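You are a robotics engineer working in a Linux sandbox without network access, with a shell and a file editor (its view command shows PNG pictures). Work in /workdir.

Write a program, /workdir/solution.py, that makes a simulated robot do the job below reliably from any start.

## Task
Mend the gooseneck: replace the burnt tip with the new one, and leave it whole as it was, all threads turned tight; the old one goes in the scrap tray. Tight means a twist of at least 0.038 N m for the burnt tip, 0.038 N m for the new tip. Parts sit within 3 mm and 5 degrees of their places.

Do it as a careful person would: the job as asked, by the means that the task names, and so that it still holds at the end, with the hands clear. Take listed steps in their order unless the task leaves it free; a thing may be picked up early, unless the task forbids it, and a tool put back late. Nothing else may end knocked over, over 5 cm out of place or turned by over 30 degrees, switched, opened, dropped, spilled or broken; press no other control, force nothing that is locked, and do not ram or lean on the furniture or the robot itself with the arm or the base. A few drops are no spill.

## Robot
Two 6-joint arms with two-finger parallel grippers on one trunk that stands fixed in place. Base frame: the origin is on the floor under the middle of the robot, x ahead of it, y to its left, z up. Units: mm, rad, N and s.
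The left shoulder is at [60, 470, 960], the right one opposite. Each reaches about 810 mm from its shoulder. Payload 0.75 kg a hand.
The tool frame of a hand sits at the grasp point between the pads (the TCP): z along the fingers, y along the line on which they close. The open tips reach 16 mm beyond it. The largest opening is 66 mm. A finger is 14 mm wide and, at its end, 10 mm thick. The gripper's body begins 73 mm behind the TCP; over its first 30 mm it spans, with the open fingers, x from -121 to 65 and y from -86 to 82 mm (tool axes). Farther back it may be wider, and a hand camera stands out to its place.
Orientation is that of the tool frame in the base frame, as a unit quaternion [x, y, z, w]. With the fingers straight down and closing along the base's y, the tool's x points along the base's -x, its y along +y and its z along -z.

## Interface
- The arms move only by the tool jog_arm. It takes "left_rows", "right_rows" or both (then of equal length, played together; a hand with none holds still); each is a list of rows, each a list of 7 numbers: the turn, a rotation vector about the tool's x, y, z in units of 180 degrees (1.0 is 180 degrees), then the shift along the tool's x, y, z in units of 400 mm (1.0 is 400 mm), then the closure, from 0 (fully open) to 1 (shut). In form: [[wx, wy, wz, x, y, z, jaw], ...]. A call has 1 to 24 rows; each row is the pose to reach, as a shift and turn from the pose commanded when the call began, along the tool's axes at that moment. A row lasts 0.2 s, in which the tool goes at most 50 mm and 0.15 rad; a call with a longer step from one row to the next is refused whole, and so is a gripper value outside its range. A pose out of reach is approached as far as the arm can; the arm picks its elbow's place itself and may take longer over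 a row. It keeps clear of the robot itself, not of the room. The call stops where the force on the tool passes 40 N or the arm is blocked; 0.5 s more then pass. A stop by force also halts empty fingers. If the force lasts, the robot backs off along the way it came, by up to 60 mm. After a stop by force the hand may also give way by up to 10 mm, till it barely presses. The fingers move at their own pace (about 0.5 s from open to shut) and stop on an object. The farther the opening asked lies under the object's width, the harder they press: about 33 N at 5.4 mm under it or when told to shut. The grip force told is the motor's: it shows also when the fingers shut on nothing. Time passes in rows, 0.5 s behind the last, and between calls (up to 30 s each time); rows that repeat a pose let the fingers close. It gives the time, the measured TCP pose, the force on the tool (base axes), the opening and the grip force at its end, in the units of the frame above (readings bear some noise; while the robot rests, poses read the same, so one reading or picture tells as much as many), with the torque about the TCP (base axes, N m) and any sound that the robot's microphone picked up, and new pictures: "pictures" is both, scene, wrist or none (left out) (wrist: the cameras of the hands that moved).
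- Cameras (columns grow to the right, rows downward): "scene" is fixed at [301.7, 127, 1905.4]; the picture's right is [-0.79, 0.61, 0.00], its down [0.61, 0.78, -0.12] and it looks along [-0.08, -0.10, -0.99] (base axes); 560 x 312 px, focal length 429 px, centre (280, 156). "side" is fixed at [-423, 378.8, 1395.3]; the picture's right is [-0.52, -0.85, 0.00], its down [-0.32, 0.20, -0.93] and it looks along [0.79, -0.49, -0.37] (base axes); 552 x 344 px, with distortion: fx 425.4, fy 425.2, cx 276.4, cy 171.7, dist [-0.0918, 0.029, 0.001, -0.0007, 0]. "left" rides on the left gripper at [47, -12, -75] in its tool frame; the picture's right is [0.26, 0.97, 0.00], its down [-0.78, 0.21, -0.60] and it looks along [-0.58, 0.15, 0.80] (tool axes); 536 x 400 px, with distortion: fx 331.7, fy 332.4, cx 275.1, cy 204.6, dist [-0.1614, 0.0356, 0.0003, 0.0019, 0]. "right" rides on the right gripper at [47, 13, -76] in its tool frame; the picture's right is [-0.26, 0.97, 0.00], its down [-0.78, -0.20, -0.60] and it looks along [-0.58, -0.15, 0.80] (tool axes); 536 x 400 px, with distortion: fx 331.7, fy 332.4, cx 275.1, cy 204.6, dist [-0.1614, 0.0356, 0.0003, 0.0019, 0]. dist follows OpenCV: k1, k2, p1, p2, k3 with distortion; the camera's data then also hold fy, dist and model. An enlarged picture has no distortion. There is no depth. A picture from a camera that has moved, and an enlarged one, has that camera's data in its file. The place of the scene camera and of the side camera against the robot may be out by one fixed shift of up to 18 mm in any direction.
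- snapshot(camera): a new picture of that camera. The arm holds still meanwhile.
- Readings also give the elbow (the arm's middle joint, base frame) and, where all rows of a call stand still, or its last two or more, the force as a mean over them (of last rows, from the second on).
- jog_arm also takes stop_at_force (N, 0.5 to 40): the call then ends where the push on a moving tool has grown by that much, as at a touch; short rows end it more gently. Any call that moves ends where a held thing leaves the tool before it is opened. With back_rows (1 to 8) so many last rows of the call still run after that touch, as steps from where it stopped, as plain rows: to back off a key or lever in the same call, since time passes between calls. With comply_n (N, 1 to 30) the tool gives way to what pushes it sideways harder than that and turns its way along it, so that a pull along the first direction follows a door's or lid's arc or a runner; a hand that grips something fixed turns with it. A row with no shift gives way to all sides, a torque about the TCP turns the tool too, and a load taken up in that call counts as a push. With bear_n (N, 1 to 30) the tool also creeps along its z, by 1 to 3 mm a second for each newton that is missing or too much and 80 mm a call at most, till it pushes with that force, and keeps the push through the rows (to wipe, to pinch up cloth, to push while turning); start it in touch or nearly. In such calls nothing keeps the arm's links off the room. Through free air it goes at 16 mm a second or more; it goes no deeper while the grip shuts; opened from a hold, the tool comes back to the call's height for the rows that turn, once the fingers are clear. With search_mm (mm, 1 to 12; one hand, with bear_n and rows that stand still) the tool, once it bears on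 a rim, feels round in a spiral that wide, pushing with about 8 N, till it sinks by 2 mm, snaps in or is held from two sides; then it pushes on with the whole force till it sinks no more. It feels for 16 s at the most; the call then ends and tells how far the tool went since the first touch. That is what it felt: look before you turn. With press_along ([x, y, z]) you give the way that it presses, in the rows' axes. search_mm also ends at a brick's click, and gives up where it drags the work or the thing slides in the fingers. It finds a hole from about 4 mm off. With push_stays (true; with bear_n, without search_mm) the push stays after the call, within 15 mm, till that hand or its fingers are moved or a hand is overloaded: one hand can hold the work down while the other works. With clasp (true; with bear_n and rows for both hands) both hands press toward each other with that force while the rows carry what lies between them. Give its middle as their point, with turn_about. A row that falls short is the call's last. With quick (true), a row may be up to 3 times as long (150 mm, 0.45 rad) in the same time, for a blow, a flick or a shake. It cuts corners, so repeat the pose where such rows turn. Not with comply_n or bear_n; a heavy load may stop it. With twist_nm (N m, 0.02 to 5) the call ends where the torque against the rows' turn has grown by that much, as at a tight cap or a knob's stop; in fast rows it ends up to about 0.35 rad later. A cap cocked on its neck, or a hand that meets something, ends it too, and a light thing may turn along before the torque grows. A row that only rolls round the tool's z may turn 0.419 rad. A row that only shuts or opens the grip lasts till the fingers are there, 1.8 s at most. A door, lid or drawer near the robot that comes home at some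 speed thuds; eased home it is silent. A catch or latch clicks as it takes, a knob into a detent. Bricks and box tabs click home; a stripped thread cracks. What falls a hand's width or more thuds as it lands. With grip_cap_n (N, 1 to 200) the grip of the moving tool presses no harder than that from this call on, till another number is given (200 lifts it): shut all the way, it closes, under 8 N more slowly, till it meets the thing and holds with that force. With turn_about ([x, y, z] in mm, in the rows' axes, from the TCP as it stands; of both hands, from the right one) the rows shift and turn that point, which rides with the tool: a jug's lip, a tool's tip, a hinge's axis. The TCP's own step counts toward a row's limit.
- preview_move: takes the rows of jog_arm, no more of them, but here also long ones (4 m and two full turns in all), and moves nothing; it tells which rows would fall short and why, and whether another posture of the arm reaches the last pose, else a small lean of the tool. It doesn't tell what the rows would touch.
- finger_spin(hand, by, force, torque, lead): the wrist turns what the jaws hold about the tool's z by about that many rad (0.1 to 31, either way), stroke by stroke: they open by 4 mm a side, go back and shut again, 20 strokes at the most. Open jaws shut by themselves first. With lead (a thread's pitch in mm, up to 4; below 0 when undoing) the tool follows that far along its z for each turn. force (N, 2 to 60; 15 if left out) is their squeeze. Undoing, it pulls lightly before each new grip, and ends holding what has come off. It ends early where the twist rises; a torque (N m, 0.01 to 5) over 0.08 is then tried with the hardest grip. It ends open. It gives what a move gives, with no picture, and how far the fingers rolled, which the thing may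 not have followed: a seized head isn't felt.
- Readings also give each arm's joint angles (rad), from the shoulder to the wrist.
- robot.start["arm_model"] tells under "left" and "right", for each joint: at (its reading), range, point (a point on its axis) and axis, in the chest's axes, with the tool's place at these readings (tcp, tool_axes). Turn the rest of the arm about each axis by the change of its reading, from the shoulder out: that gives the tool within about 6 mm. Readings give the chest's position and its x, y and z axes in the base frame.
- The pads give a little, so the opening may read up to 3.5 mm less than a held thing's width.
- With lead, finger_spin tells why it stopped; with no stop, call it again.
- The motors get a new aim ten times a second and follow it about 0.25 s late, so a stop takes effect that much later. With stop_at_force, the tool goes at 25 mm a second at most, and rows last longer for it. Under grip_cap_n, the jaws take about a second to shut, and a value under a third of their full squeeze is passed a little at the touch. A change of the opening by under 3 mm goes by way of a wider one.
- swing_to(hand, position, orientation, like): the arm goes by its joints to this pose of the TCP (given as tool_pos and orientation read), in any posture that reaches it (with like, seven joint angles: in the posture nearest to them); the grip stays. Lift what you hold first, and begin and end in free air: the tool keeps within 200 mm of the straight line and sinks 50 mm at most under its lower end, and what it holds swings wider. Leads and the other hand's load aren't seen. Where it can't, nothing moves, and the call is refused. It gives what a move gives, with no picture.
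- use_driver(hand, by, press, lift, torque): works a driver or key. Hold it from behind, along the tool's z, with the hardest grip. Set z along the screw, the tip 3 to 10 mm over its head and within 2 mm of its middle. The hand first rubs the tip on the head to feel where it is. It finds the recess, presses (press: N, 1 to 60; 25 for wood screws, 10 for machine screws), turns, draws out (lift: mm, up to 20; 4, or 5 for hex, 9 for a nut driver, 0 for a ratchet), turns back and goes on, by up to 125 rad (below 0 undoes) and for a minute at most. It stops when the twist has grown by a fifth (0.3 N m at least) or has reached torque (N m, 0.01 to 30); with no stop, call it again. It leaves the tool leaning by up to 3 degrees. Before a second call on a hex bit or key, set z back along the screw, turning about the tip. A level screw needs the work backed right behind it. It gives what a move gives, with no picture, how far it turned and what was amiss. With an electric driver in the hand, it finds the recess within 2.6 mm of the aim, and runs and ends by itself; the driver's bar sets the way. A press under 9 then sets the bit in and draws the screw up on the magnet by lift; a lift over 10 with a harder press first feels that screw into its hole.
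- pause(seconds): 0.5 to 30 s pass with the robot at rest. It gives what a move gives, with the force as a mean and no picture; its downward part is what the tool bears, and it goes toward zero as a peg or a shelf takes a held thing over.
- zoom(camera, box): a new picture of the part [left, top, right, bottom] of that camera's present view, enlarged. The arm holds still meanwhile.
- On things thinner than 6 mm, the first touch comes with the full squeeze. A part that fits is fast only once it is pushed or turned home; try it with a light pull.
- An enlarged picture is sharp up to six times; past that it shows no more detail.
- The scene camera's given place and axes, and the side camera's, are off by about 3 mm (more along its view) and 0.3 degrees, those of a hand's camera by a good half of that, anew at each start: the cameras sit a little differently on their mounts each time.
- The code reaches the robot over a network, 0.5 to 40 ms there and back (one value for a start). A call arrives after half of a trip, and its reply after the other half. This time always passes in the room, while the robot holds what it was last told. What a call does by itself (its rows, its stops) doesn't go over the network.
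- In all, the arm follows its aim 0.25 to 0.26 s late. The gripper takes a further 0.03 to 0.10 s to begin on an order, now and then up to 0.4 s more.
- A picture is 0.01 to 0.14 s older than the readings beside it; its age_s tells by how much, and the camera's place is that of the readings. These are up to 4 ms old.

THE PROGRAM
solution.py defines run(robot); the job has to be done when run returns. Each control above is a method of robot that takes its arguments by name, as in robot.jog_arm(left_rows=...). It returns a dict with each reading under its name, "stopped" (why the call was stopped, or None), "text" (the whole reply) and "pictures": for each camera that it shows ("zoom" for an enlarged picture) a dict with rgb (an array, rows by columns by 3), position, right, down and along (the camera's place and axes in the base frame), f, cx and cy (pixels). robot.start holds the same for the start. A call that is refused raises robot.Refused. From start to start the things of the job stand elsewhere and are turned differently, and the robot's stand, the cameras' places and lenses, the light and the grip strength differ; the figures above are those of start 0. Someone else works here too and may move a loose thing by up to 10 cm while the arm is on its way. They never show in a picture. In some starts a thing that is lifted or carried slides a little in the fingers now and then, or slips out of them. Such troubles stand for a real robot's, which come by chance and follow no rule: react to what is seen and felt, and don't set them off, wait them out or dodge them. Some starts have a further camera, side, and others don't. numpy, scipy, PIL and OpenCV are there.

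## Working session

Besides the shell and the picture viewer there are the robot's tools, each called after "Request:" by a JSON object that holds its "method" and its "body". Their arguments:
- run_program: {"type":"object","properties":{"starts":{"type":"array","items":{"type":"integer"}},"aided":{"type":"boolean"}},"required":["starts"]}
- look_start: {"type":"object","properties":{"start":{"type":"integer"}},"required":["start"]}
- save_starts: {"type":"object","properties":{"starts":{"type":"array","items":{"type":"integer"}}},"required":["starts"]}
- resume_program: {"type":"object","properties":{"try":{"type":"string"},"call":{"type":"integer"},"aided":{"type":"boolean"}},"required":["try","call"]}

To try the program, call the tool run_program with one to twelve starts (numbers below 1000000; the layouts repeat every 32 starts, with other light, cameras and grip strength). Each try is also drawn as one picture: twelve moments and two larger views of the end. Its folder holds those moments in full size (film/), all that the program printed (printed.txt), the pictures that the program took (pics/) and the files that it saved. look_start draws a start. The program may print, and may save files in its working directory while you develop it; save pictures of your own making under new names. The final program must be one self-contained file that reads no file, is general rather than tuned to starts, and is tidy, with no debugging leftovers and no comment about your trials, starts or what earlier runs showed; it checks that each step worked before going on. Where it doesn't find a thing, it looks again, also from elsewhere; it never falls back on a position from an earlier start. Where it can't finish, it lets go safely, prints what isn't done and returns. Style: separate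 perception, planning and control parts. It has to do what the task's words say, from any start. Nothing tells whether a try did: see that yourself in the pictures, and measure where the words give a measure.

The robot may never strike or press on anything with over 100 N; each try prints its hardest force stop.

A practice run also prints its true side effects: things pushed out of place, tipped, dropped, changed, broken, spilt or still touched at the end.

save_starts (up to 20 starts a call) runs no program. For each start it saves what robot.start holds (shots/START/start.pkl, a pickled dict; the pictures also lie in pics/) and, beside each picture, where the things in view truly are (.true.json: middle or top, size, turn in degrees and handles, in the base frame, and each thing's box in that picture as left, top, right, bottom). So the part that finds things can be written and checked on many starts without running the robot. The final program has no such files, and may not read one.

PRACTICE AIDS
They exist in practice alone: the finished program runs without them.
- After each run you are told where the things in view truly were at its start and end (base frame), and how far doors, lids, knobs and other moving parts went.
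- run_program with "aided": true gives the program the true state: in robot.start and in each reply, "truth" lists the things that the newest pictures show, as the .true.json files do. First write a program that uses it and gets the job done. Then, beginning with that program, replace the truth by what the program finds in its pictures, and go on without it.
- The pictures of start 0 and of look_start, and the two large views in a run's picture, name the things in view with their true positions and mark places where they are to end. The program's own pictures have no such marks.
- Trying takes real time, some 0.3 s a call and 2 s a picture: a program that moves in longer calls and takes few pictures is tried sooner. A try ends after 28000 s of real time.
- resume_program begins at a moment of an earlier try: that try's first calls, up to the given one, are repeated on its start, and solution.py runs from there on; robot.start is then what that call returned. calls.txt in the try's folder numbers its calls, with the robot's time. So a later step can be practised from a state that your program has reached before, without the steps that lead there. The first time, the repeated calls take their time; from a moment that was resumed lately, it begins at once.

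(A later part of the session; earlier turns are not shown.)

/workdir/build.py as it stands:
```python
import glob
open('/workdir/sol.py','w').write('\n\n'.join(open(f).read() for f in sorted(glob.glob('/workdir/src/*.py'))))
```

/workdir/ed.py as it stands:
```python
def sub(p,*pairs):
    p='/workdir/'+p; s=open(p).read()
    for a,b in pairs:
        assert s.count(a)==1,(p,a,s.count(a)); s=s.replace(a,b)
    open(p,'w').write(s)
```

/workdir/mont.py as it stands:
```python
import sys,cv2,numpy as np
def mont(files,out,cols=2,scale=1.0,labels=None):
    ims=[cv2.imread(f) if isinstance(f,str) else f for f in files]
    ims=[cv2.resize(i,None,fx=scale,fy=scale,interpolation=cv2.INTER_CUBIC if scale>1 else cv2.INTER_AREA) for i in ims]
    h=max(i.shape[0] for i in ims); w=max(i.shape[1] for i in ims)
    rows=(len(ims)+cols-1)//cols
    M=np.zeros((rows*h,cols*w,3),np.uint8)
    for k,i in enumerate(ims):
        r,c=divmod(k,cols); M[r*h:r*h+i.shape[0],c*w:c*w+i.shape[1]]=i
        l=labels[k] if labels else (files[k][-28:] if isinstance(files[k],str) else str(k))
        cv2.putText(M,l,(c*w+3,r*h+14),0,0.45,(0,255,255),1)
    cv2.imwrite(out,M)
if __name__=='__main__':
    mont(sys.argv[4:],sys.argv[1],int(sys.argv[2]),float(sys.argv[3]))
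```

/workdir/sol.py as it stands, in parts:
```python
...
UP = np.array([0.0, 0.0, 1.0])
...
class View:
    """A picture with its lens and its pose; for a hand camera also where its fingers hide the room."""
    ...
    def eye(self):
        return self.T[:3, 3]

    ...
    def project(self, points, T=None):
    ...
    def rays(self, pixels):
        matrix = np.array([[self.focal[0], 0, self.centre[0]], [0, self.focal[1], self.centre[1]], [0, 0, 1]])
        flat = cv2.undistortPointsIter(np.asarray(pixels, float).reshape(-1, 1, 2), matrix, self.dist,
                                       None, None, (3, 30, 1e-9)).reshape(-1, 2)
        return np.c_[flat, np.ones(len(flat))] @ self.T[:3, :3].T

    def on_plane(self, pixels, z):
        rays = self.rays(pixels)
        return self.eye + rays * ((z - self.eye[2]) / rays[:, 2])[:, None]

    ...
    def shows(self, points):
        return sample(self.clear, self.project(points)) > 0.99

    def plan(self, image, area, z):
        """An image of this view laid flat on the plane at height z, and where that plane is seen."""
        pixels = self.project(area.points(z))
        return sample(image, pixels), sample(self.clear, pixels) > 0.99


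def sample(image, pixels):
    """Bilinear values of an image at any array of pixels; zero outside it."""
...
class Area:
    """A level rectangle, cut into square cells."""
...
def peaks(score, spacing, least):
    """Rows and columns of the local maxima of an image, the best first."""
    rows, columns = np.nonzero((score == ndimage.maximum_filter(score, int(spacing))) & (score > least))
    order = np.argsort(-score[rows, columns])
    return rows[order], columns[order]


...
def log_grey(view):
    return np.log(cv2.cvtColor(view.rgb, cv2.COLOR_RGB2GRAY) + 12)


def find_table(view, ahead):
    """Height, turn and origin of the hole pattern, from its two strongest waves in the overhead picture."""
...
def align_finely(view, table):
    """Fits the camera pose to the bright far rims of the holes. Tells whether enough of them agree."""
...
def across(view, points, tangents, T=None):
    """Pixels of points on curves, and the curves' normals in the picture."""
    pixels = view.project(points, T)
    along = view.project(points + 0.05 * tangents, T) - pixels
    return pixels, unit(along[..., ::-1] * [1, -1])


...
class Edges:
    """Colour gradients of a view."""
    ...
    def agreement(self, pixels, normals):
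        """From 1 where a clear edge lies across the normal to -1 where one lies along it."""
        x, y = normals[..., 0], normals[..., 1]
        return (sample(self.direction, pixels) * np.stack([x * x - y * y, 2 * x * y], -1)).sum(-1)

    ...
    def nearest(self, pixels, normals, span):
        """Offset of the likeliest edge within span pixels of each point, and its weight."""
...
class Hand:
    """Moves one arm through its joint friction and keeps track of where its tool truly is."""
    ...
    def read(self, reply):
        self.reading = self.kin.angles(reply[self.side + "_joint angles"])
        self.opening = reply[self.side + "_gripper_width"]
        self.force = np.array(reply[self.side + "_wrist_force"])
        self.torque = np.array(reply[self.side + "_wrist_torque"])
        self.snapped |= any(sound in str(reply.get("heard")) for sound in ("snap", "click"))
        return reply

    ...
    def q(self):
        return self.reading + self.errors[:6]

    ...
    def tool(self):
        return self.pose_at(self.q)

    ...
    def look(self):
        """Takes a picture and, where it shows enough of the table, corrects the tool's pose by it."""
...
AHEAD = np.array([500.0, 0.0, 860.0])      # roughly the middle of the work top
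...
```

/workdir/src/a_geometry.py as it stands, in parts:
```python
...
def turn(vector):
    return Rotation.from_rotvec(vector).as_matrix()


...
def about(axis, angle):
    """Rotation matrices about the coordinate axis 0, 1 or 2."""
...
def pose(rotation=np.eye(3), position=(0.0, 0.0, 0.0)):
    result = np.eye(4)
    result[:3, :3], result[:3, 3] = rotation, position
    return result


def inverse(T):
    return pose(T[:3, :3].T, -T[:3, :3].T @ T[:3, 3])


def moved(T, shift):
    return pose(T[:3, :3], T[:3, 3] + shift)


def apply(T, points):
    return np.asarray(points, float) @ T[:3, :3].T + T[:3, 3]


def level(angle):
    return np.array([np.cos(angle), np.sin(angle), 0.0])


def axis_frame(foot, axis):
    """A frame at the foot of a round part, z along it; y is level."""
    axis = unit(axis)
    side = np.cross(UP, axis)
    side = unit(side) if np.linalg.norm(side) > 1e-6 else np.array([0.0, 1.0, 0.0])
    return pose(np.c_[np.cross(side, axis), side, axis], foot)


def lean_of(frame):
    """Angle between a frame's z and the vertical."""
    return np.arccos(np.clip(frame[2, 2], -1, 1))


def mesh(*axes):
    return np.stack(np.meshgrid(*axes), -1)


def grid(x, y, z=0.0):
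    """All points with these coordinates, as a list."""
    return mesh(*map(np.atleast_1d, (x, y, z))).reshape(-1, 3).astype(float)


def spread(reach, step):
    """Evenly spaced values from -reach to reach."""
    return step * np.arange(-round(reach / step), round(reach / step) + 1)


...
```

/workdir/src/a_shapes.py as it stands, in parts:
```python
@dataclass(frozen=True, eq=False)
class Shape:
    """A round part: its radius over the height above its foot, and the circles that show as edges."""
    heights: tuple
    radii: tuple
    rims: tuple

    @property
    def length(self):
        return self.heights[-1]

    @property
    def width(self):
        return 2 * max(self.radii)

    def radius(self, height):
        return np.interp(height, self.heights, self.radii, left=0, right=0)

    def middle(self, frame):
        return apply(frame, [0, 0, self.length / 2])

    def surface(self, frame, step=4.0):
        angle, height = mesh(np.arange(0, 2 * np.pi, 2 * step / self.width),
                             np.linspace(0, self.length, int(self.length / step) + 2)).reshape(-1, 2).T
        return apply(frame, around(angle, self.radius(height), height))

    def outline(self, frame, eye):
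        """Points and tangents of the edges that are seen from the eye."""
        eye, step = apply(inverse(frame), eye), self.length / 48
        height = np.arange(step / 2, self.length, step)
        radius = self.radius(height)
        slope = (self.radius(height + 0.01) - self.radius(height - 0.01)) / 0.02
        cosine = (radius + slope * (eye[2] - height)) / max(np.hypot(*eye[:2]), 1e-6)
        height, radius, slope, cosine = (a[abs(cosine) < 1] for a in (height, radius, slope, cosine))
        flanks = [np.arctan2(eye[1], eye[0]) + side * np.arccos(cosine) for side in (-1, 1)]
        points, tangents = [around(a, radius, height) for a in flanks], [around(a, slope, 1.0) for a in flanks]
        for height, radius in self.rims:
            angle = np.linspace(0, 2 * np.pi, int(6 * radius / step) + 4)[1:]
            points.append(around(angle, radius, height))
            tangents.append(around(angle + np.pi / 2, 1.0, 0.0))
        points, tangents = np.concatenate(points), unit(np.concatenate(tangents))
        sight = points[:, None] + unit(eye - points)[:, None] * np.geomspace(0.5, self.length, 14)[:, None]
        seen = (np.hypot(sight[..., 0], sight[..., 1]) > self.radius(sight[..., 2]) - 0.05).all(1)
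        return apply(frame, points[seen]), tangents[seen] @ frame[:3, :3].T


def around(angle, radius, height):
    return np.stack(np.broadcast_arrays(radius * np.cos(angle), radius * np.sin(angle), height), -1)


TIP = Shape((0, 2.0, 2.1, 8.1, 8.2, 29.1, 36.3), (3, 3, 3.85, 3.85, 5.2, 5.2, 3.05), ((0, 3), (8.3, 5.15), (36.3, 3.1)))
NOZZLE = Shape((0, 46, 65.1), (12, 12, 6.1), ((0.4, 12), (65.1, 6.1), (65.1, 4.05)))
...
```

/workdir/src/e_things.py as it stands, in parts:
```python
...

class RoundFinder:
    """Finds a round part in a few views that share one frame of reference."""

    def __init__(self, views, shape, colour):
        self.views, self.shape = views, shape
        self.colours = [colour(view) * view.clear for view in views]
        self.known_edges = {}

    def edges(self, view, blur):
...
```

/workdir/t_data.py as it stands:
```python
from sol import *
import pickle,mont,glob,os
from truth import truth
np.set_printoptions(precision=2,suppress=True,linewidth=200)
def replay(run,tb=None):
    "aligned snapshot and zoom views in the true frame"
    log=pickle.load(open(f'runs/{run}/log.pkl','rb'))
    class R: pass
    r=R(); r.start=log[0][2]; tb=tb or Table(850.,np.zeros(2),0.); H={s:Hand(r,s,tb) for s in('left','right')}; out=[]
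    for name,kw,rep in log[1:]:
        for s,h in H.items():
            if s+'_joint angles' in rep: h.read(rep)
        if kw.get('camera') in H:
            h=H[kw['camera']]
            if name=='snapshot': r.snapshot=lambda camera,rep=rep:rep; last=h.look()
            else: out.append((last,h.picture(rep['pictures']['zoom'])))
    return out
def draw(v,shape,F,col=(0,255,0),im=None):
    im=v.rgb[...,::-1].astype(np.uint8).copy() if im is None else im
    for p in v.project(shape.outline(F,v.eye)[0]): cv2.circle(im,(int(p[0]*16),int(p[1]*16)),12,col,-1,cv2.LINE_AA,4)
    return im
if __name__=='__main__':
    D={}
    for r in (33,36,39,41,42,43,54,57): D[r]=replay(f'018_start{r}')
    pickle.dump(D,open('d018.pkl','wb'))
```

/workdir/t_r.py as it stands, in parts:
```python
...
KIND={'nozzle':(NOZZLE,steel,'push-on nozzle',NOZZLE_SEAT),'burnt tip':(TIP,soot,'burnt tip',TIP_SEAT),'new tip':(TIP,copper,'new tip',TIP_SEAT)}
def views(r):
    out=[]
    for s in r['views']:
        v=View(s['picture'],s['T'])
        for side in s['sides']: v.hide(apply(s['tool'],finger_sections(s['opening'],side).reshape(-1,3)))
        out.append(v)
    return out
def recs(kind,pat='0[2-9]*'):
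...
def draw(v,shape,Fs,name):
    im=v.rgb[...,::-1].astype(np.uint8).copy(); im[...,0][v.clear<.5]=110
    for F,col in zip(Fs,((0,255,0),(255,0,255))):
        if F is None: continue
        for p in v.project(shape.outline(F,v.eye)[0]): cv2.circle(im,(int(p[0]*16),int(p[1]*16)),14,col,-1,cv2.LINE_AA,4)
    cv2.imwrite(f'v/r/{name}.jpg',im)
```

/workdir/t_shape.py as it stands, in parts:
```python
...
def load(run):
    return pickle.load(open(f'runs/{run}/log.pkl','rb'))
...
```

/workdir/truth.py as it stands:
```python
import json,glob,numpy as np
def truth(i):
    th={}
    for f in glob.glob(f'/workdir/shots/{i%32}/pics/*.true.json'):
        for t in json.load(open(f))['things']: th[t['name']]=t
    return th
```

View /workdir/v/a.png

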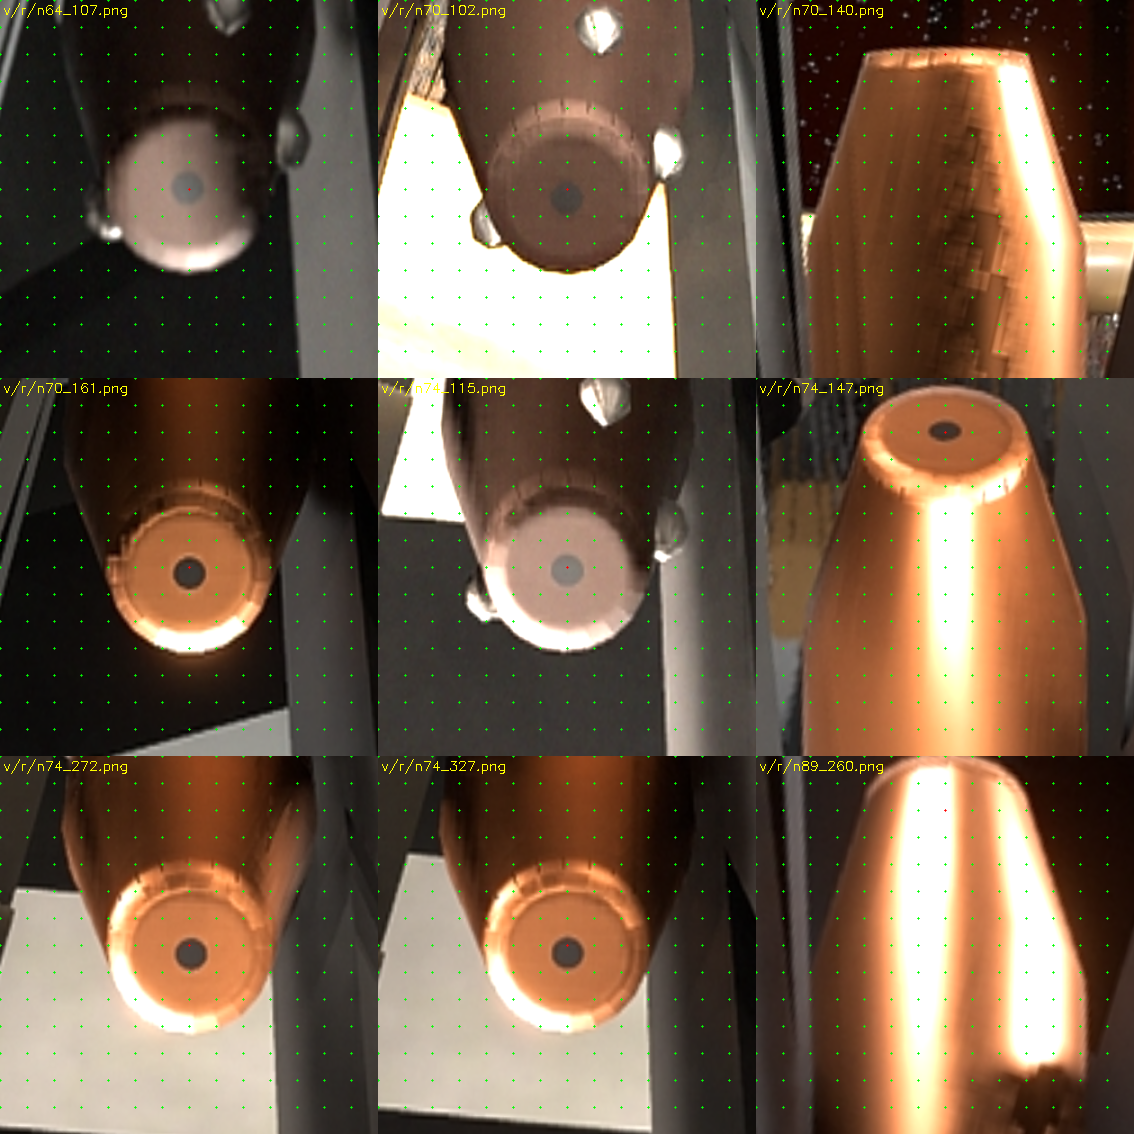

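```bash
cd /workdir; python3 - <<'E'
from ed import sub
sub('src/a_shapes.py',("TIP = Shape((0, 2.0, 2.1, 8.1, 8.2, 29.1, 36.3), (3, 3, 3.85, 3.85, 5.2, 5.2, 3.05), ((0, 3), (8.3, 5.15), (36.3, 3.1)))",
"""TIP = Shape((0, 2.0, 2.1, 8.1, 8.2, 29.1, 35.9, 36.3), (3, 3, 3.85, 3.85, 5.2, 5.2, 3.05, 2.4),
            ((0, 3), (8.3, 5.15), (35.9, 3.07), (36.3, 0.6)))"""),("int(6 * radius / step) + 4)[1:]","max(int(6 * radius / step), 12) + 4)[1:]"))
s=open('src/e_things.py').read()
a=s.index('class RoundFinder')
s=s[:a]+'''@dataclass
class Fit:
    frame: np.ndarray
    share: float                       # of the outline on which edges were found


def best(fits):
    return max(fits, key=lambda fit: fit.share)


class RoundFinder:
    """Finds a round part in a few views that share one frame of reference."""

    def __init__(self, views, shape, colour):
        self.views, self.shape = views, shape
        self.colours = [colour(view) * view.clear for view in views]
        self.known_edges = {}

    def edges(self, view, blur):
        blur = round(max(blur, 0.75) * 4) / 4
        if (view, blur) not in self.known_edges:
            self.known_edges[view, blur] = Edges(view, blur)
        return self.known_edges[view, blur]

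    def search(self, frames, shifts, blur):
        """Each frame under the shift that suits outline and colour best, with a score; the best first."""
        options = []
        for frame in frames:
            score, middle = 0, self.shape.middle(frame)
            for view, colour in zip(self.views, self.colours):
                points, tangents = (a[::2] for a in self.shape.outline(frame, view.eye))
                edges, normals = self.edges(view, blur * view.scale(middle)), across(view, points, tangents)[1]
                score += edges.agreement(view.project(points + shifts[:, None]), normals).mean(1)
                score += 0.5 * sample(colour, view.project((points[::2] + 0.4 * middle) / 1.4 + shifts[:, None])).mean(1)
            options.append((score.max() / len(self.views), moved(frame, shifts[score.argmax()])))
        return sorted(options, key=lambda option: -option[0])

    def fit(self, frame, axes, doubt, spans=(1.2, 1.2, 0.8, 0.5, 0.5)):
        """Fits the frame to the edges; doubt is how far it may shift along the axes and turn about them."""
        basis, doubt = pose(axes, self.shape.middle(frame)), np.array(doubt)

        def change(x):
            return basis @ pose(turn(x[3:] * doubt[3:]), x[:3] * doubt[:3]) @ inverse(basis)

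        def misfit(x):
            return np.concatenate([weight * ((view.project(apply(change(x), points)) * normals).sum(1) - aim)
                                   for view, points, normals, aim, weight in found] + [0.3 * x])

        x = np.zeros(6)
        for span in spans:
            found, hits = [], []
            for view in self.views:
                scale = view.scale(basis[:3, 3])
                points, tangents = self.shape.outline(change(x) @ frame, view.eye)
                shown = view.shows(points)
                pixels, normals = across(view, points[shown], tangents[shown])
                edges = self.edges(view, 0.25 * span * scale)
                offset, weight = edges.nearest(pixels, normals, max(span * scale, 1.5))
                found.append((view, apply(inverse(change(x)), points[shown]), normals,
                              (pixels * normals).sum(1) + offset, weight / scale / span))
                hit = (weight > 0.4) & (abs(offset) < max(0.25 * scale, 0.6))
                hits.append(hit.sum() / max(len(hit), 0.7 * len(points)))
            x = least_squares(misfit, x, loss="cauchy", f_scale=0.25).x
        return Fit(change(x) @ frame, np.mean(hits))

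    def coloured(self, frame):
        """How much the part, if it is in this frame, shows its own colour."""
        points = apply(frame, grid(0, 0, np.linspace(0.3, 0.9, 9) * self.shape.length))
        points = (points[:, None] + grid(*[spread(0.25, 0.25) * self.shape.width] * 2) @ frame[:3, :3].T).reshape(-1, 3)
        return max(sample(colour, view.project(points)).mean() for view, colour in zip(self.views, self.colours))

    def swivels(self, frame, axis, reach, step=0.087):
        """The frame turned by several angles about an axis through the part's middle."""
        middle = pose(position=self.shape.middle(frame))
        return [middle @ pose(turn(angle * axis)) @ inverse(middle) @ frame for angle in spread(reach, step)]

    def resting(self, middle, ground):
        """The part standing and lying in all directions, with its middle on the first view's ray to a point."""
        view, length = self.views[0], self.shape.length
        standing, lying = (view.on_plane(view.project(middle), ground + size / 2)[0] for size in (length, self.shape.width))
        return [pose(position=standing - length / 2 * UP)] + [
            axis_frame(lying - length / 2 * level(angle), level(angle)) for angle in np.radians(range(0, 360, 15))]

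    def seeds(self, table, near, reach):
        """Points just over the table where the first view shows a blob of the part's colour, the clearest first."""
        area, height = Area.around(near, reach, 1.5), table.z + self.shape.width / 2
        flat = self.views[0].plan(self.colours[0], area, height)[0]
        blur = 0.3 * self.shape.width / area.step
        blobs = cv2.GaussianBlur(flat, (0, 0), blur) - 0.8 * cv2.GaussianBlur(flat, (0, 0), 4 * blur)
        return area.points(height)[peaks(blobs, 5 * blur, 0.08)]

    def candidates(self, table, near, reach, accept):
        """Middles of the likeliest places in the first view, the best first."""
        steps = spread(self.shape.length / 4, self.shape.length / 24)
        options = [self.search(self.resting(seed, table.z), grid(steps, steps), 0.8)[0]
                   for seed in islice(filter(accept, self.seeds(table, near, reach)), 12)]
        return [self.shape.middle(frame) for score, frame in sorted(options, key=lambda o: -o[0]) if score > 0.3]

    def loose(self, middle, table):
        """The part where it stands, lies or leans near a point, from two views."""
        seeds = [middle] + [seed for seed in self.seeds(table, middle, 40)[:2] if np.linalg.norm((seed - middle)[:2]) > 6]
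        coarse, fine, doubt = spread(10, 2), spread(2.4, 0.8), [3, 3, 3, 0.1, 0.1, 0.1]
        frames = [frame for seed in seeds for frame in self.resting(seed, table.z)]
        rough = self.search(frames, grid(coarse, coarse, [0, 4, 8]), 1.0)
        frames = [swivelled for _, frame in rough[:5] for turned in self.swivels(frame, UP, 0.09)
                  for swivelled in self.swivels(turned, turned[:3, 1], 0.12, 0.12)]
        fit = best(self.fit(frame, np.eye(3), doubt) for _, frame in self.search(frames, grid(fine, fine, fine), 0.5)[:4])
        end_for_end = pose(about(1, np.pi), self.shape.length * UP)
        along = grid(0, 0, spread(12, 0.5)) @ fit.frame[:3, :3].T
        starts = self.search([fit.frame, fit.frame @ end_for_end], along, 0.5)
        return best([fit] + [self.fit(frame, np.eye(3), doubt) for _, frame in starts])

    def upright(self, frame, reach, heights):
        """The part standing within a reach of a frame, and at one of these heights over it."""
        starts = self.search([moved(frame, height * UP) for height in heights], grid(*[spread(reach, 1)] * 2), 0.6)
        return best(self.fit(start, np.eye(3), [3, 3, 1, 0.03, 0.03, 0.01]) for _, start in starts[:4])

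    def nearby(self, frame):
        """The part on the same ground as in a frame and close to it, from one view."""
        frames = [frame] if lean_of(frame) < 0.5 else self.swivels(frame, UP, 0.2)
        starts = self.search(frames, grid(spread(7, 0.7), spread(7, 0.7)), 0.5)
        return best(self.fit(start, np.eye(3), [3, 3, 0.15, 0.005, 0.005, 0.1]) for _, start in starts[:2])

    def held(self, frame, axes):
        """The part between the pads, whose normal is the second of the axes; as in the frame unless it has slid."""
        kept = self.fit(frame, axes, [0.4, 0.2, 0.7, 0.005, 0.01, 0.005], (0.8, 0.5, 0.5))
        along = self.search([frame], grid(0, 0, spread(14, 0.4)) @ frame[:3, :3].T, 0.3)[0][1]
        slid = self.fit(along, axes, [0.4, 0.2, 1.5, 0.005, 0.01, 0.005], (0.8, 0.5, 0.5))
        shifts = grid(spread(6, 0.5), 0, spread(12, 0.5)) @ axes.T
        starts = self.search(self.swivels(frame, axes[:, 1], 0.4, 0.05), shifts, 0.3)
        turned = best(self.fit(start, axes, [3, 0.2, 3, 0.01, 0.1, 0.01], (0.8, 0.5, 0.5)) for _, start in starts[:4])
        return max((kept, 0.12), (slid, 0.08), (turned, 0.0), key=lambda option: option[0].share + option[1])[0]
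'''
open('src/e_things.py','w').write(s)
E
python3 build.py; cat > t_hold.py <<'E'
from t_r import *
prev=None
for r in recs('hold',*sys.argv[1:2]):
    shape,col,_,_=KIND[r['part']]; vs=views(r); tool=r['views'][0]['tool']; t0=time.time()
    if r['part']=='nozzle' and len(sys.argv)<3: continue
    finder=RoundFinder(vs,shape,col); hold=r['hold']
    if prev and prev[0]==r['name'][:2] and abs(hold[1,3])>1e-6 and r['call']-prev[2]<16: hold=prev[1]
    f=finder.held(tool@hold,tool[:3,:3]); F=f.frame; draw(vs[0],shape,[F],r['name']); prev=(r['name'][:2],inverse(tool)@F,r['call'])
    e=(shape.middle(F)-r['true'])@tool[:3,:3]; d=(shape.middle(F)-shape.middle(tool@hold))@tool[:3,:3]
    print(r['name'],r['part'][:3],'q%.2f'%f.share,e,'tilt %.1f/%d'%(np.degrees(lean_of(F)),r['tilt']),'chg',d if np.linalg.norm(d)>1 else '', '<<<' if np.linalg.norm(e)>2.2 else '')
print(time.time()-t0)
E
python3 t_hold.py
```

```text
64_107 bur q0.71 [-0.6  1.2 -1.2] tilt 7.1/8 chg [-0.8 -0.1 -2.4] 
64_122 bur q0.78 [ 1.   0.1 -0.1] tilt 7.7/8 chg  
64_125 bur q0.76 [ 1.5 -0.2  0.2] tilt 4.1/4 chg  
70_98 bur q0.79 [0.1 1.4 0.1] tilt 0.2/0 chg [-1.  -0.1  7. ] 
70_102 bur q0.88 [-1.  -0.4  0.6] tilt 26.6/26 chg  
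70_137 new q0.77 [-1.1 -1.   2.9] tilt 0.9/1 chg  <<<
70_140 new q0.74 [-0.  -2.   3.7] tilt 1.3/1 chg  <<<
70_161 new q0.92 [-0.3  1.  -0.5] tilt 0.2/1 chg [-0.7 -0.   1.1] 
70_164 new q0.93 [-0.1  0.5 -0.2] tilt 0.1/0 chg  
74_115 bur q0.89 [-1.  -0.2  0.2] tilt 0.1/0 chg [-0.3 -0.3  2.7] 
74_119 bur q0.86 [ 0.4 -0.5 -1. ] tilt 25.9/25 chg [ 1.1  0.2 -1.6] 
74_144 new q0.92 [-0.  -0.3  0.2] tilt 0.3/0 chg [ 0.4 -0.3 -2.1] 
74_147 new q0.93 [0.  0.1 0.1] tilt 1.2/1 chg  
74_168 new q0.97 [ 0.1 -0.1  0.3] tilt 0.5/1 chg  
74_171 new q0.92 [-0.3 -0.5 -0.2] tilt 0.5/1 chg  
74_182 new q0.86 [ 0.1 -0.3  0.2] tilt 0.7/0 chg  
74_193 new q0.91 [-0.6 -0.5  0.3] tilt 0.6/1 chg  
74_204 new q0.92 [ 0.  -0.3  0.5] tilt 0.6/0 chg  
74_218 new q0.94 [ 0.2 -1.   0.3] tilt 6.1/6 chg  
74_221 new q0.93 [ 0.1 -0.7  0.7] tilt 4.0/4 chg  
74_224 new q0.91 [-0.2 -0.8 -0.1] tilt 2.3/2 chg  
74_227 new q0.95 [-0.6 -1.   0.3] tilt 3.6/3 chg  
74_245 new q0.94 [-0.4  0.2 -0.3] tilt 0.7/1 chg  
74_248 new q0.91 [-0.6  0.   0.6] tilt 0.2/0 chg  
74_258 new q0.87 [-0.3 -0.3  0.6] tilt 0.4/0 chg  
74_272 new q0.93 [-0.8 -0.3  0.1] tilt 0.5/0 chg  
74_281 new q0.95 [-0.7 -0.2  0.1] tilt 0.3/0 chg  
74_296 new q0.98 [-0.2 -0.5  0.2] tilt 12.1/12 chg  
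74_299 new q0.91 [-0.5 -0.4 -0. ] tilt 2.1/2 chg  
74_302 new q0.95 [ 0.4 -0.8 -0.1] tilt 2.6/3 chg  
74_327 new q0.90 [-0.1  0.1 -0.4] tilt 0.5/1 chg  
74_333 new q0.84 [ 0.  -1.1 -0.5] tilt 14.5/15 chg  
74_336 new q0.84 [ 0.2 -0.1 -0.9] tilt 15.0/15 chg  
80_108 bur q0.70 [-0.8 -0.3  0.2] tilt 4.2/3 chg [-1.3 -0.2  3.5] 
80_124 bur q0.82 [-0.5 -0.3  1. ] tilt 1.0/1 chg  
80_127 bur q0.86 [-0.3 -0.2  0.8] tilt 1.6/1 chg  
81_120 bur q0.78 [ 0.   0.6 -0.2] tilt 0.4/0 chg [-0.1 -0.1  3.4] 
81_124 bur q0.80 [-1.2 -0.  -0.9] tilt 25.8/25 chg  
81_127 bur q0.81 [-0.2  0.7  0.4] tilt 16.1/16 chg  
81_130 bur q0.78 [ 0.2  0.5 -0.6] tilt 12.3/12 chg [ 0.6  0.1 -0.9] 
81_175 bur q0.82 [-30.   11.9 -54.6] tilt 47.2/90 chg  <<<
81_183 bur q0.75 [-29.4  14.4 -53.2] tilt 46.2/90 chg  <<<
89_147 bur q0.48 [ 0.5 -0.1  0. ] tilt 1.4/0 chg [ 0.  -0.   4.6] 
89_151 bur q0.88 [-1.9 -3.2  1.1] tilt 46.4/46 chg [0.5 0.1 1.5] <<<
89_154 bur q0.87 [-3.1 -2.9  1.2] tilt 45.4/45 chg  <<<
89_182 new q0.75 [ 0.8  1.8 -1.2] tilt 0.2/0 chg [0.3 0.1 2.1] <<<
89_185 new q0.73 [ 1.1  1.2 -0.4] tilt 2.5/3 chg  
89_188 new q0.90 [0.3 1.9 0.1] tilt 2.3/3 chg  
89_213 new q0.85 [-0.9  0.2  1.1] tilt 2.6/2 chg [-1.1  0.   1.2] 
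89_216 new q0.71 [-0.7 -0.5  0.7] tilt 22.3/20 chg  
89_219 new q0.72 [-1.3 -0.2  0.8] tilt 22.6/21 chg  
89_260 new q0.85 [ 0.  -0.1 -0.1] tilt 88.6/88 chg  
89_263 new q0.82 [-0.6  0.9 -0.7] tilt 90.2/90 chg  
89_288 new q0.73 [-2.8 -0.   1.4] tilt 1.0/3 chg  <<<
89_291 new q0.71 [-3.  -0.3  0.8] tilt 1.2/3 chg  <<<
89_314 new q0.83 [0.9 0.1 0.4] tilt 0.7/1 chg  
89_317 new q0.87 [0.7 0.1 0.5] tilt 0.4/0 chg  
0.698707103729248
```

```bash
cd /workdir; cat > t_meas.py <<'E'
from t_r import *
pat=sys.argv[1] if len(sys.argv)>1 else '0[2-9]*'
for kind in sys.argv[2:] or ('measure','confirm','neck'):
  for r in recs(kind,pat):
    shape,col,_,seat=KIND[r['part']]; vs=views(r); t0=time.time(); finder=RoundFinder(vs,shape,col)
    if kind=='measure': f=finder.loose(r['middle'],r['table'])
    elif kind=='confirm': f=finder.nearby(r['frame'])
    else:
        G=r['G'].copy(); G[2,3]=r['table'].z; f=finder.upright(moved(G,seat*UP),r['reach'],[0] if r['reach']>5 else np.arange(-1,.4*shape.length,1.5))
    F=f.frame
    for k,v in enumerate(vs): draw(v,shape,[F],r['name']+'_%d'%k)
    e=shape.middle(F)-r['true'] if r['true'] is not None else np.full(3,99.)
    cs=[RoundFinder(vs,shape,c).coloured(F) for c in (steel,soot,copper)]
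    print(kind[:4],r['name'],r['part'][:3],'q%.2f'%f.share,'col %.2f %.2f %.2f'%tuple(cs),e,'tilt %.0f/%s'%(np.degrees(lean_of(F)),r['tilt']), '<<<' if np.linalg.norm(e)>2.5 else '')
  print('t %.1f'%(time.time()-t0))
E
python3 t_meas.py
```

```text
meas 64_20 new q0.88 col 0.00 0.40 0.98 [ 0.4 -0.5  0.2] tilt 0/0 
meas 70_20 new q0.83 col 0.00 0.25 0.94 [ 0.2 -0.5 -0.3] tilt 90/90 
meas 70_116 bur q0.86 col 0.03 0.98 0.06 [-0.1 -0.7 -0.2] tilt 90/90 
meas 70_116 bur q0.75 col 0.02 1.00 0.06 [-0.  -0.9 -0. ] tilt 90/90 
meas 74_20 new q0.86 col 0.05 0.01 0.96 [-0.2  0.4  0. ] tilt 0/0 
meas 74_129 bur q0.85 col 0.02 0.98 0.17 [ 0.4 -0.5 -0.1] tilt 90/90 
meas 74_358 new q0.90 col 0.01 0.12 0.94 [-0.3 -0.6 -0. ] tilt 90/90 
meas 74_377 new q0.89 col 0.00 0.04 0.59 [-0.3 -1.1 -0.2] tilt 90/90 
meas 80_20 new q0.84 col 0.00 0.83 0.89 [ 0.  -0.8 -0.3] tilt 0/0 
meas 81_23 new q0.88 col 0.02 0.19 0.71 [ 0.1 -0.5  0.2] tilt 83/83 
meas 81_23 new q0.81 col 0.04 0.04 0.70 [ 0.2 -0.4  0.2] tilt 83/83 
meas 81_35 new q0.19 col 0.00 0.15 0.00 [162.3 131.7   7.2] tilt 91/83 <<<
meas 81_35 new q0.30 col 0.09 0.17 0.00 [158.  139.6   8.7] tilt 83/83 <<<
meas 81_49 new q0.38 col 0.00 0.00 0.00 [139.6 174.9   1.6] tilt 86/83 <<<
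meas 81_49 new q0.52 col 0.00 0.00 0.00 [139.7 173.3   4.2] tilt 92/83 <<<
meas 81_144 bur q0.71 col 0.07 0.54 0.00 [-0.2  0.3 -0.4] tilt 90/90 
meas 81_144 bur q0.78 col 0.29 0.43 0.00 [-0.2  0.4 -0.6] tilt 90/90 
meas 81_157 bur q0.87 col 0.01 0.33 0.75 [ -98.  -146.9   -2.3] tilt 83/90 <<<
meas 81_193 bur q0.80 col 0.06 0.61 0.00 [-0.9 -0.2 -0.2] tilt 90/90 
meas 89_21 new q0.73 col 0.00 0.44 0.98 [-0.4  0.7  2.2] tilt 2/0 
meas 89_71 noz q0.18 col 0.70 0.00 0.00 [-356.9  139.5   -4.3] tilt 98/90 <<<
meas 89_71 noz q0.45 col 0.95 0.00 0.00 [-344.6  126.4   11.2] tilt 90/90 <<<
meas 89_81 noz q0.16 col 0.98 0.00 0.00 [-348.4   58.7   -1.4] tilt 93/90 <<<
meas 89_81 noz q0.33 col 0.42 0.00 0.00 [-348.8   32.8   -1.7] tilt 90/90 <<<
meas 89_92 noz q0.77 col 0.80 0.02 0.00 [ 0.6 -1.  -0.7] tilt 90/90 
meas 89_165 bur q0.73 col 0.25 0.64 0.00 [ 0.7 -0.  -0.2] tilt 90/90 
meas 89_246 new q0.83 col 0.00 0.72 0.94 [-0.1  0.3  0.2] tilt 91/90 
t 3.7
conf 64_24 noz q0.98 col 0.95 0.02 0.00 [ 0.3 -0.7 -0.4] tilt 0/0 
conf 70_24 noz q0.85 col 0.75 0.08 0.00 [-0.  -1.   1.1] tilt 0/0 
conf 70_122 new q0.89 col 0.00 0.06 0.62 [ 1.  -3.6 -0.3] tilt 90/90 <<<
conf 70_151 new q0.98 col 0.00 0.59 0.98 [ 0.8 -0.6  0.2] tilt 0/0 
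conf 70_230 noz q0.92 col 0.89 0.00 0.00 [ 0.5 -0.1  0.6] tilt 0/0 
conf 74_24 noz q0.92 col 0.85 0.07 0.01 [ 0.1 -0.1 -0.3] tilt 0/0 
conf 74_134 new q0.91 col 0.00 0.00 0.96 [-0.3  0.3  0. ] tilt 1/0 
conf 74_155 new q0.93 col 0.02 0.14 0.93 [-0.  -1.2  0.1] tilt 0/0 
conf 74_234 new q0.93 col 0.02 0.22 0.93 [-0.3 -0.5  0.1] tilt 0/0 
conf 74_313 new q0.94 col 0.01 0.04 0.93 [-0.8 -0.3  0.6] tilt 0/0 
conf 74_344 new q0.35 col 0.12 0.05 0.63 [-11.5   3.    9.2] tilt 4/90 <<<
conf 74_363 new q0.32 col 0.01 0.00 0.00 [10.9 75.2  0.1] tilt 90/90 <<<
conf 80_25 noz q0.98 col 0.93 0.04 0.00 [ 0.  -0.1 -0.4] tilt 0/0 
conf 81_53 noz q0.90 col 0.87 0.03 0.00 [ 0.4  0.2 -0.3] tilt 0/0 
conf 81_162 bur q0.86 col 0.08 0.24 0.67 [ -97.6 -146.2   -1.7] tilt 83/90 <<<
conf 81_198 new q0.31 col 0.00 0.00 0.00 [55.4 -7.5  1. ] tilt 98/90 <<<
conf 89_25 noz q0.24 col 0.91 0.05 0.00 [-0.8 -0.5  3.8] tilt 0/0 <<<
conf 89_38 noz q0.92 col 0.91 0.05 0.00 [ 0.3  0.6 -0.2] tilt 0/0 
conf 89_169 new q0.91 col 0.00 0.83 0.61 [1.  1.2 1.2] tilt 0/0 
conf 89_204 new q0.95 col 0.00 0.75 0.94 [1.4 0.8 0.2] tilt 1/0 
conf 89_232 new q0.39 col 0.01 0.29 0.83 [-9.3 -4.7  1.8] tilt 0/90 <<<
conf 89_250 new q0.83 col 0.00 0.33 0.99 [-0.7 -0.1  0.4] tilt 90/90 
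conf 89_275 new q0.92 col 0.00 0.40 0.92 [ 0.3 -0.5  0.7] tilt 90/90 
conf 89_301 new q0.94 col 0.01 0.75 0.96 [-0.5 -0.   0.7] tilt 0/0 
t 0.3
neck 64_14 noz q0.90 col 0.97 0.02 0.00 [ 0.1  0.1 -0.9] tilt 0/0 
neck 70_14 noz q0.76 col 0.95 0.05 0.00 [0.2 0.1 1.1] tilt 0/0 
neck 70_226 new q0.84 col 0.00 0.61 0.96 [ 0.7 -0.4  0.2] tilt 1/0 
neck 70_264 noz q0.94 col 0.95 0.05 0.02 [ 0.3 -0.5 -0.2] tilt 1/0 
neck 74_14 noz q0.96 col 0.93 0.01 0.00 [ 0.   0.  -0.3] tilt 0/0 
neck 74_79 bur q0.85 col 0.03 0.95 0.15 [ 0.1 -0.   0.8] tilt 0/0 
neck 80_14 noz q0.93 col 0.96 0.02 0.00 [ 0.  -0.  -0.4] tilt 0/0 
neck 81_14 noz q0.94 col 0.95 0.03 0.00 [ 0.   0.  -0.3] tilt 0/0 
neck 89_14 noz q0.65 col 0.96 0.10 0.00 [ 0.  -0.   0.7] tilt 0/0 
neck 89_34 noz q0.73 col 0.96 0.01 0.00 [-0.1 -0.1 -0.1] tilt 0/0 
neck 89_389 new q0.66 col 0.00 0.42 0.98 [0.8 0.6 0.2] tilt 1/0 
t 1.3
```

```bash
cd /workdir/v/r; python3 ../../mont.py ../a.png 3 0.85 89_14_0.jpg 89_14_1.jpg 89_34_0.jpg 89_34_1.jpg 70_14_0.jpg 70_14_1.jpg; head -8 ../../runs/020_start89/trace.txt | cut -c1-150; head -7 ../../runs/020_start70/trace.txt | cut -c1-150
```

```text
  0   0.0 == survey real 2
  8  10.3 look r True (np.int64(636), 1443) [-3.  -8.2  3.1] z264
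 13  18.3 look r True (np.int64(377), 1103) [-0.1 -0.1  3.1] z236
 14  18.3 G [347.6 -55.8 857. ] scene [352.  -56.5 853. ] table 853.039322158768
 14  18.3 neck nozzle True 0.65 [ 0.   0.  92.3] ax[ 0.1 -0.1 57.3]
 14  18.3 tray [ 92. 143.  -4.] ax[ 0.   0.  57.3] squares 22 clutter 1
 17  26.1 look r True (np.int64(188), 331) [-1.2 -0.5 -3.6] z94
 20  28.5 look r True (np.int64(207), 337) [-0.3 -1.1  2.6] z102
  0   0.0 == survey real 1
  8   8.1 look r True (np.int64(700), 1521) [ 0.3 28.2 13.7] z273
 13  15.8 look r True (np.int64(374), 1101) [-1.4  0.2  2. ] z232
 14  15.8 G [ 348.6 -165.9  864.3] scene [ 354.5 -166.7  863.1] table 863.1186511859796
 14  15.8 neck nozzle True 0.76 [ 0.   0.  92.3] ax[ 0.3  0.1 57.3]
 14  15.8 tray [ 96.  -34.   -1.2] ax[ 0.   0.  57.3] squares 33 clutter 1
 19  23.3 look r True (np.int64(162), 362) [ 0.9 -0.4 -0.8] z100
```

View /workdir/v/a.png

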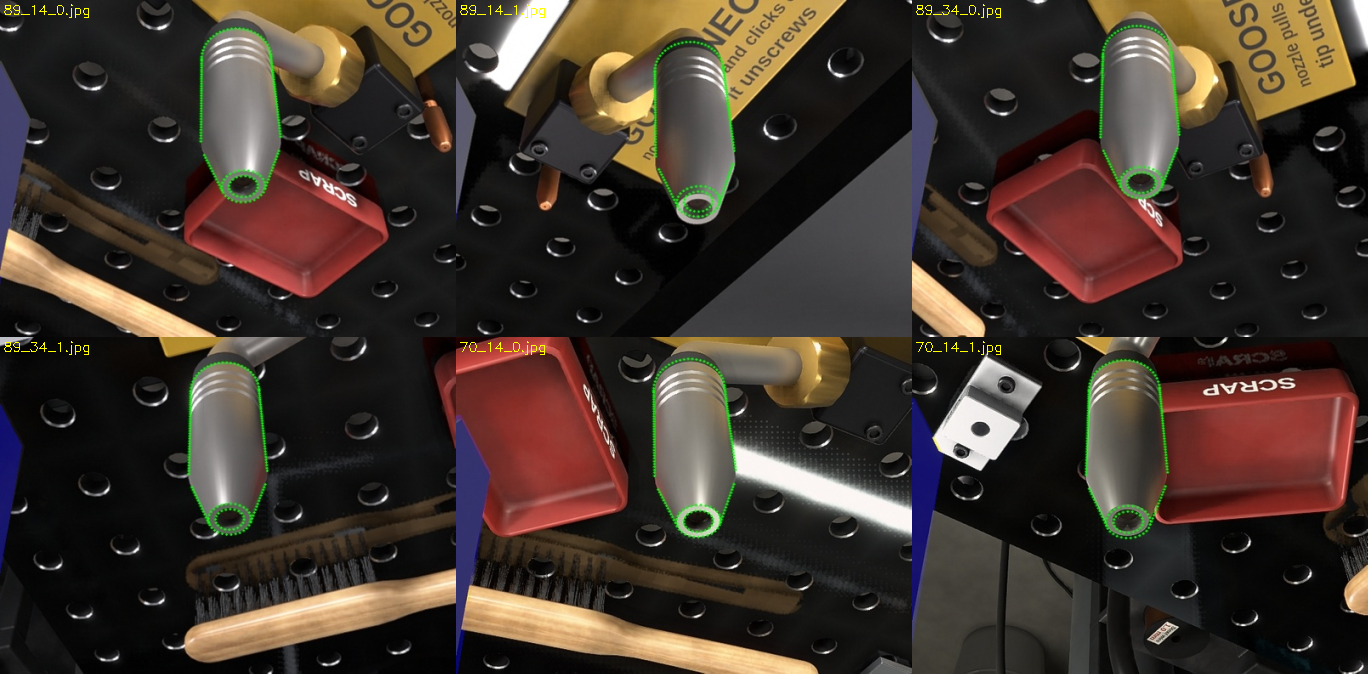

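```bash
cd /workdir; cat > t_al.py <<'E'
from t_data import *
import sys,copy,sol
def looks(run):
    log=pickle.load(open(f'runs/{run}/log.pkl','rb'))
    class R: pass
    r=R(); r.start=log[0][2]; tb=find_table(View(r.start['pictures']['scene']),AHEAD); H={s:Hand(r,s,tb) for s in('left','right')}
    for k,(name,kw,rep) in enumerate(log[1:],1):
        for s,h in H.items():
            if s+'_joint angles' in rep: h.read(rep)
        if name=='snapshot':
            h=H[kw['camera']]; r.snapshot=lambda camera,rep=rep:rep; before=h.tool@h.mount; v=h.look(); yield k,h,before,v,tb
if __name__=='__main__':
  for run in sys.argv[1:]:
    n=0;bad=0
    for k,h,before,v,tb in looks(run):
        n+=1
        if not v.aligned: print(run[-2:],k,'not aligned z%.0f'%(v.eye[2]-tb.z)); continue
        T=v.T; q=v.quality; ok=align_finely(v,tb) and align_finely(v,tb); d=apply(v.T,[0,0,110])-apply(T,[0,0,110]); q2=v.quality
        if np.linalg.norm(d)>0.5: print(run[-2:],k,'z%.0f'%(v.eye[2]-tb.z),'first',T[:3,3]-before[:3,3],'again',d,ok,q[0],q2[0],q[1],'%.2f %.2f'%(q[2],q2[2]))
    print(run,n)
E
python3 t_al.py 020_start89 020_start70 020_start74
```

```text
89 150 not aligned z91
89 153 not aligned z97
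89 207 not aligned z80
89 252 not aligned z96
89 277 not aligned z108
89 287 not aligned z73
89 290 not aligned z34
020_start89 63
70 121 not aligned z156
70 125 not aligned z114
70 136 not aligned z72
70 139 not aligned z34
020_start70 43
74 137 not aligned z95
74 146 not aligned z85
74 157 not aligned z109
74 236 not aligned z109
020_start74 59
```

```bash
cd /workdir; cat > t_al2.py <<'E'
from t_data import *
import sys
for run in sys.argv[1:]:
    log=pickle.load(open(f'runs/{run}/log.pkl','rb')); o=[]
    for k in range(2,len(log)):
        if log[k][0]=='zoom' and log[k-1][0]=='snapshot':
            cam=log[k][1]['camera']; ps,pz=log[k-1][2]['pictures'][cam],log[k][2]['pictures']['zoom']; a,b=View(ps),View(pz)
            px=mesh(np.arange(b.size[0]),np.arange(b.size[1])).reshape(-1,2); a.T=b.T=np.eye(4)
            w=sample(log_grey(a),a.project(b.rays(px)*100)).reshape(b.size[::-1]); g=cv2.GaussianBlur(log_grey(b),(0,0),1.2)
            M=np.eye(2,3,dtype=np.float32)
            try: cv2.findTransformECC(w,g,M,cv2.MOTION_TRANSLATION,(3,50,1e-5))
            except Exception: pass
            s=M[:,2]*a.focal[0]/b.focal[0]; d=np.subtract(pz['position'],ps['position'])
            if np.linalg.norm(s)>0.3 or np.linalg.norm(d)>0.3 or k==14: print(run[-2:],k,'shift px',s,'pos',d,ps.get('age_s'))
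E
python3 t_al2.py 020_start89 020_start70
```

```text
89 11 shift px [-0.27  0.16] pos [0. 0. 0.] 0.081
89 14 shift px [0.28 1.98] pos [-0.1  0.2 -1.2] 0.092
89 18 shift px [1.05 0.86] pos [-0.1  0.   0.1] 0.099
89 21 shift px [-0.04  5.  ] pos [ 0.   0.1 -1.1] 0.1
89 25 shift px [0.06 0.54] pos [ 0.  -0.1  0.2] 0.073
89 34 shift px [-0.94 -0.23] pos [0.1 0.2 0. ] 0.082
89 71 shift px [-0.02  0.3 ] pos [0. 0. 0.] 0.079
89 77 shift px [-0.08  0.38] pos [0. 0. 0.] 0.108
89 162 shift px [ 0.1  -0.35] pos [0. 0. 0.] 0.087
89 165 shift px [ 0.05 -0.3 ] pos [0. 0. 0.] 0.085
89 204 shift px [ 0.31 -0.01] pos [0. 0. 0.] 0.089
89 232 shift px [-0.13 -1.01] pos [0.4 0.2 0.7] 0.085
89 246 shift px [-0.64  0.24] pos [-0.2 -0.2 -0.7] 0.104
89 250 shift px [-0.16 -0.64] pos [0.1 0.  0.1] 0.084
89 275 shift px [ 0.19 -0.26] pos [0. 0. 0.] 0.08
89 317 shift px [ 0.03 -0.34] pos [0.  0.  0.1] 0.076
89 389 shift px [-0.64  0.99] pos [-0.1 -0.1  0. ] 0.093
70 11 shift px [0.83 1.54] pos [-0.1 -0.3 -0.3] 0.039
70 14 shift px [0.08 0.03] pos [0. 0. 0.] 0.032
70 24 shift px [-0.22 -0.64] pos [0.  0.1 0. ] 0.036
70 116 shift px [-0.1   0.11] pos [ 0.  -0.1 -0.3] 0.043
70 122 shift px [ 1.05 -0.79] pos [-0.3  0.3 -0.2] 0.05
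70 140 shift px [-0.1  -0.31] pos [0.  0.1 0.3] 0.032
70 151 shift px [-0.29 -0.64] pos [ 0.   0.1 -0.1] 0.046
```

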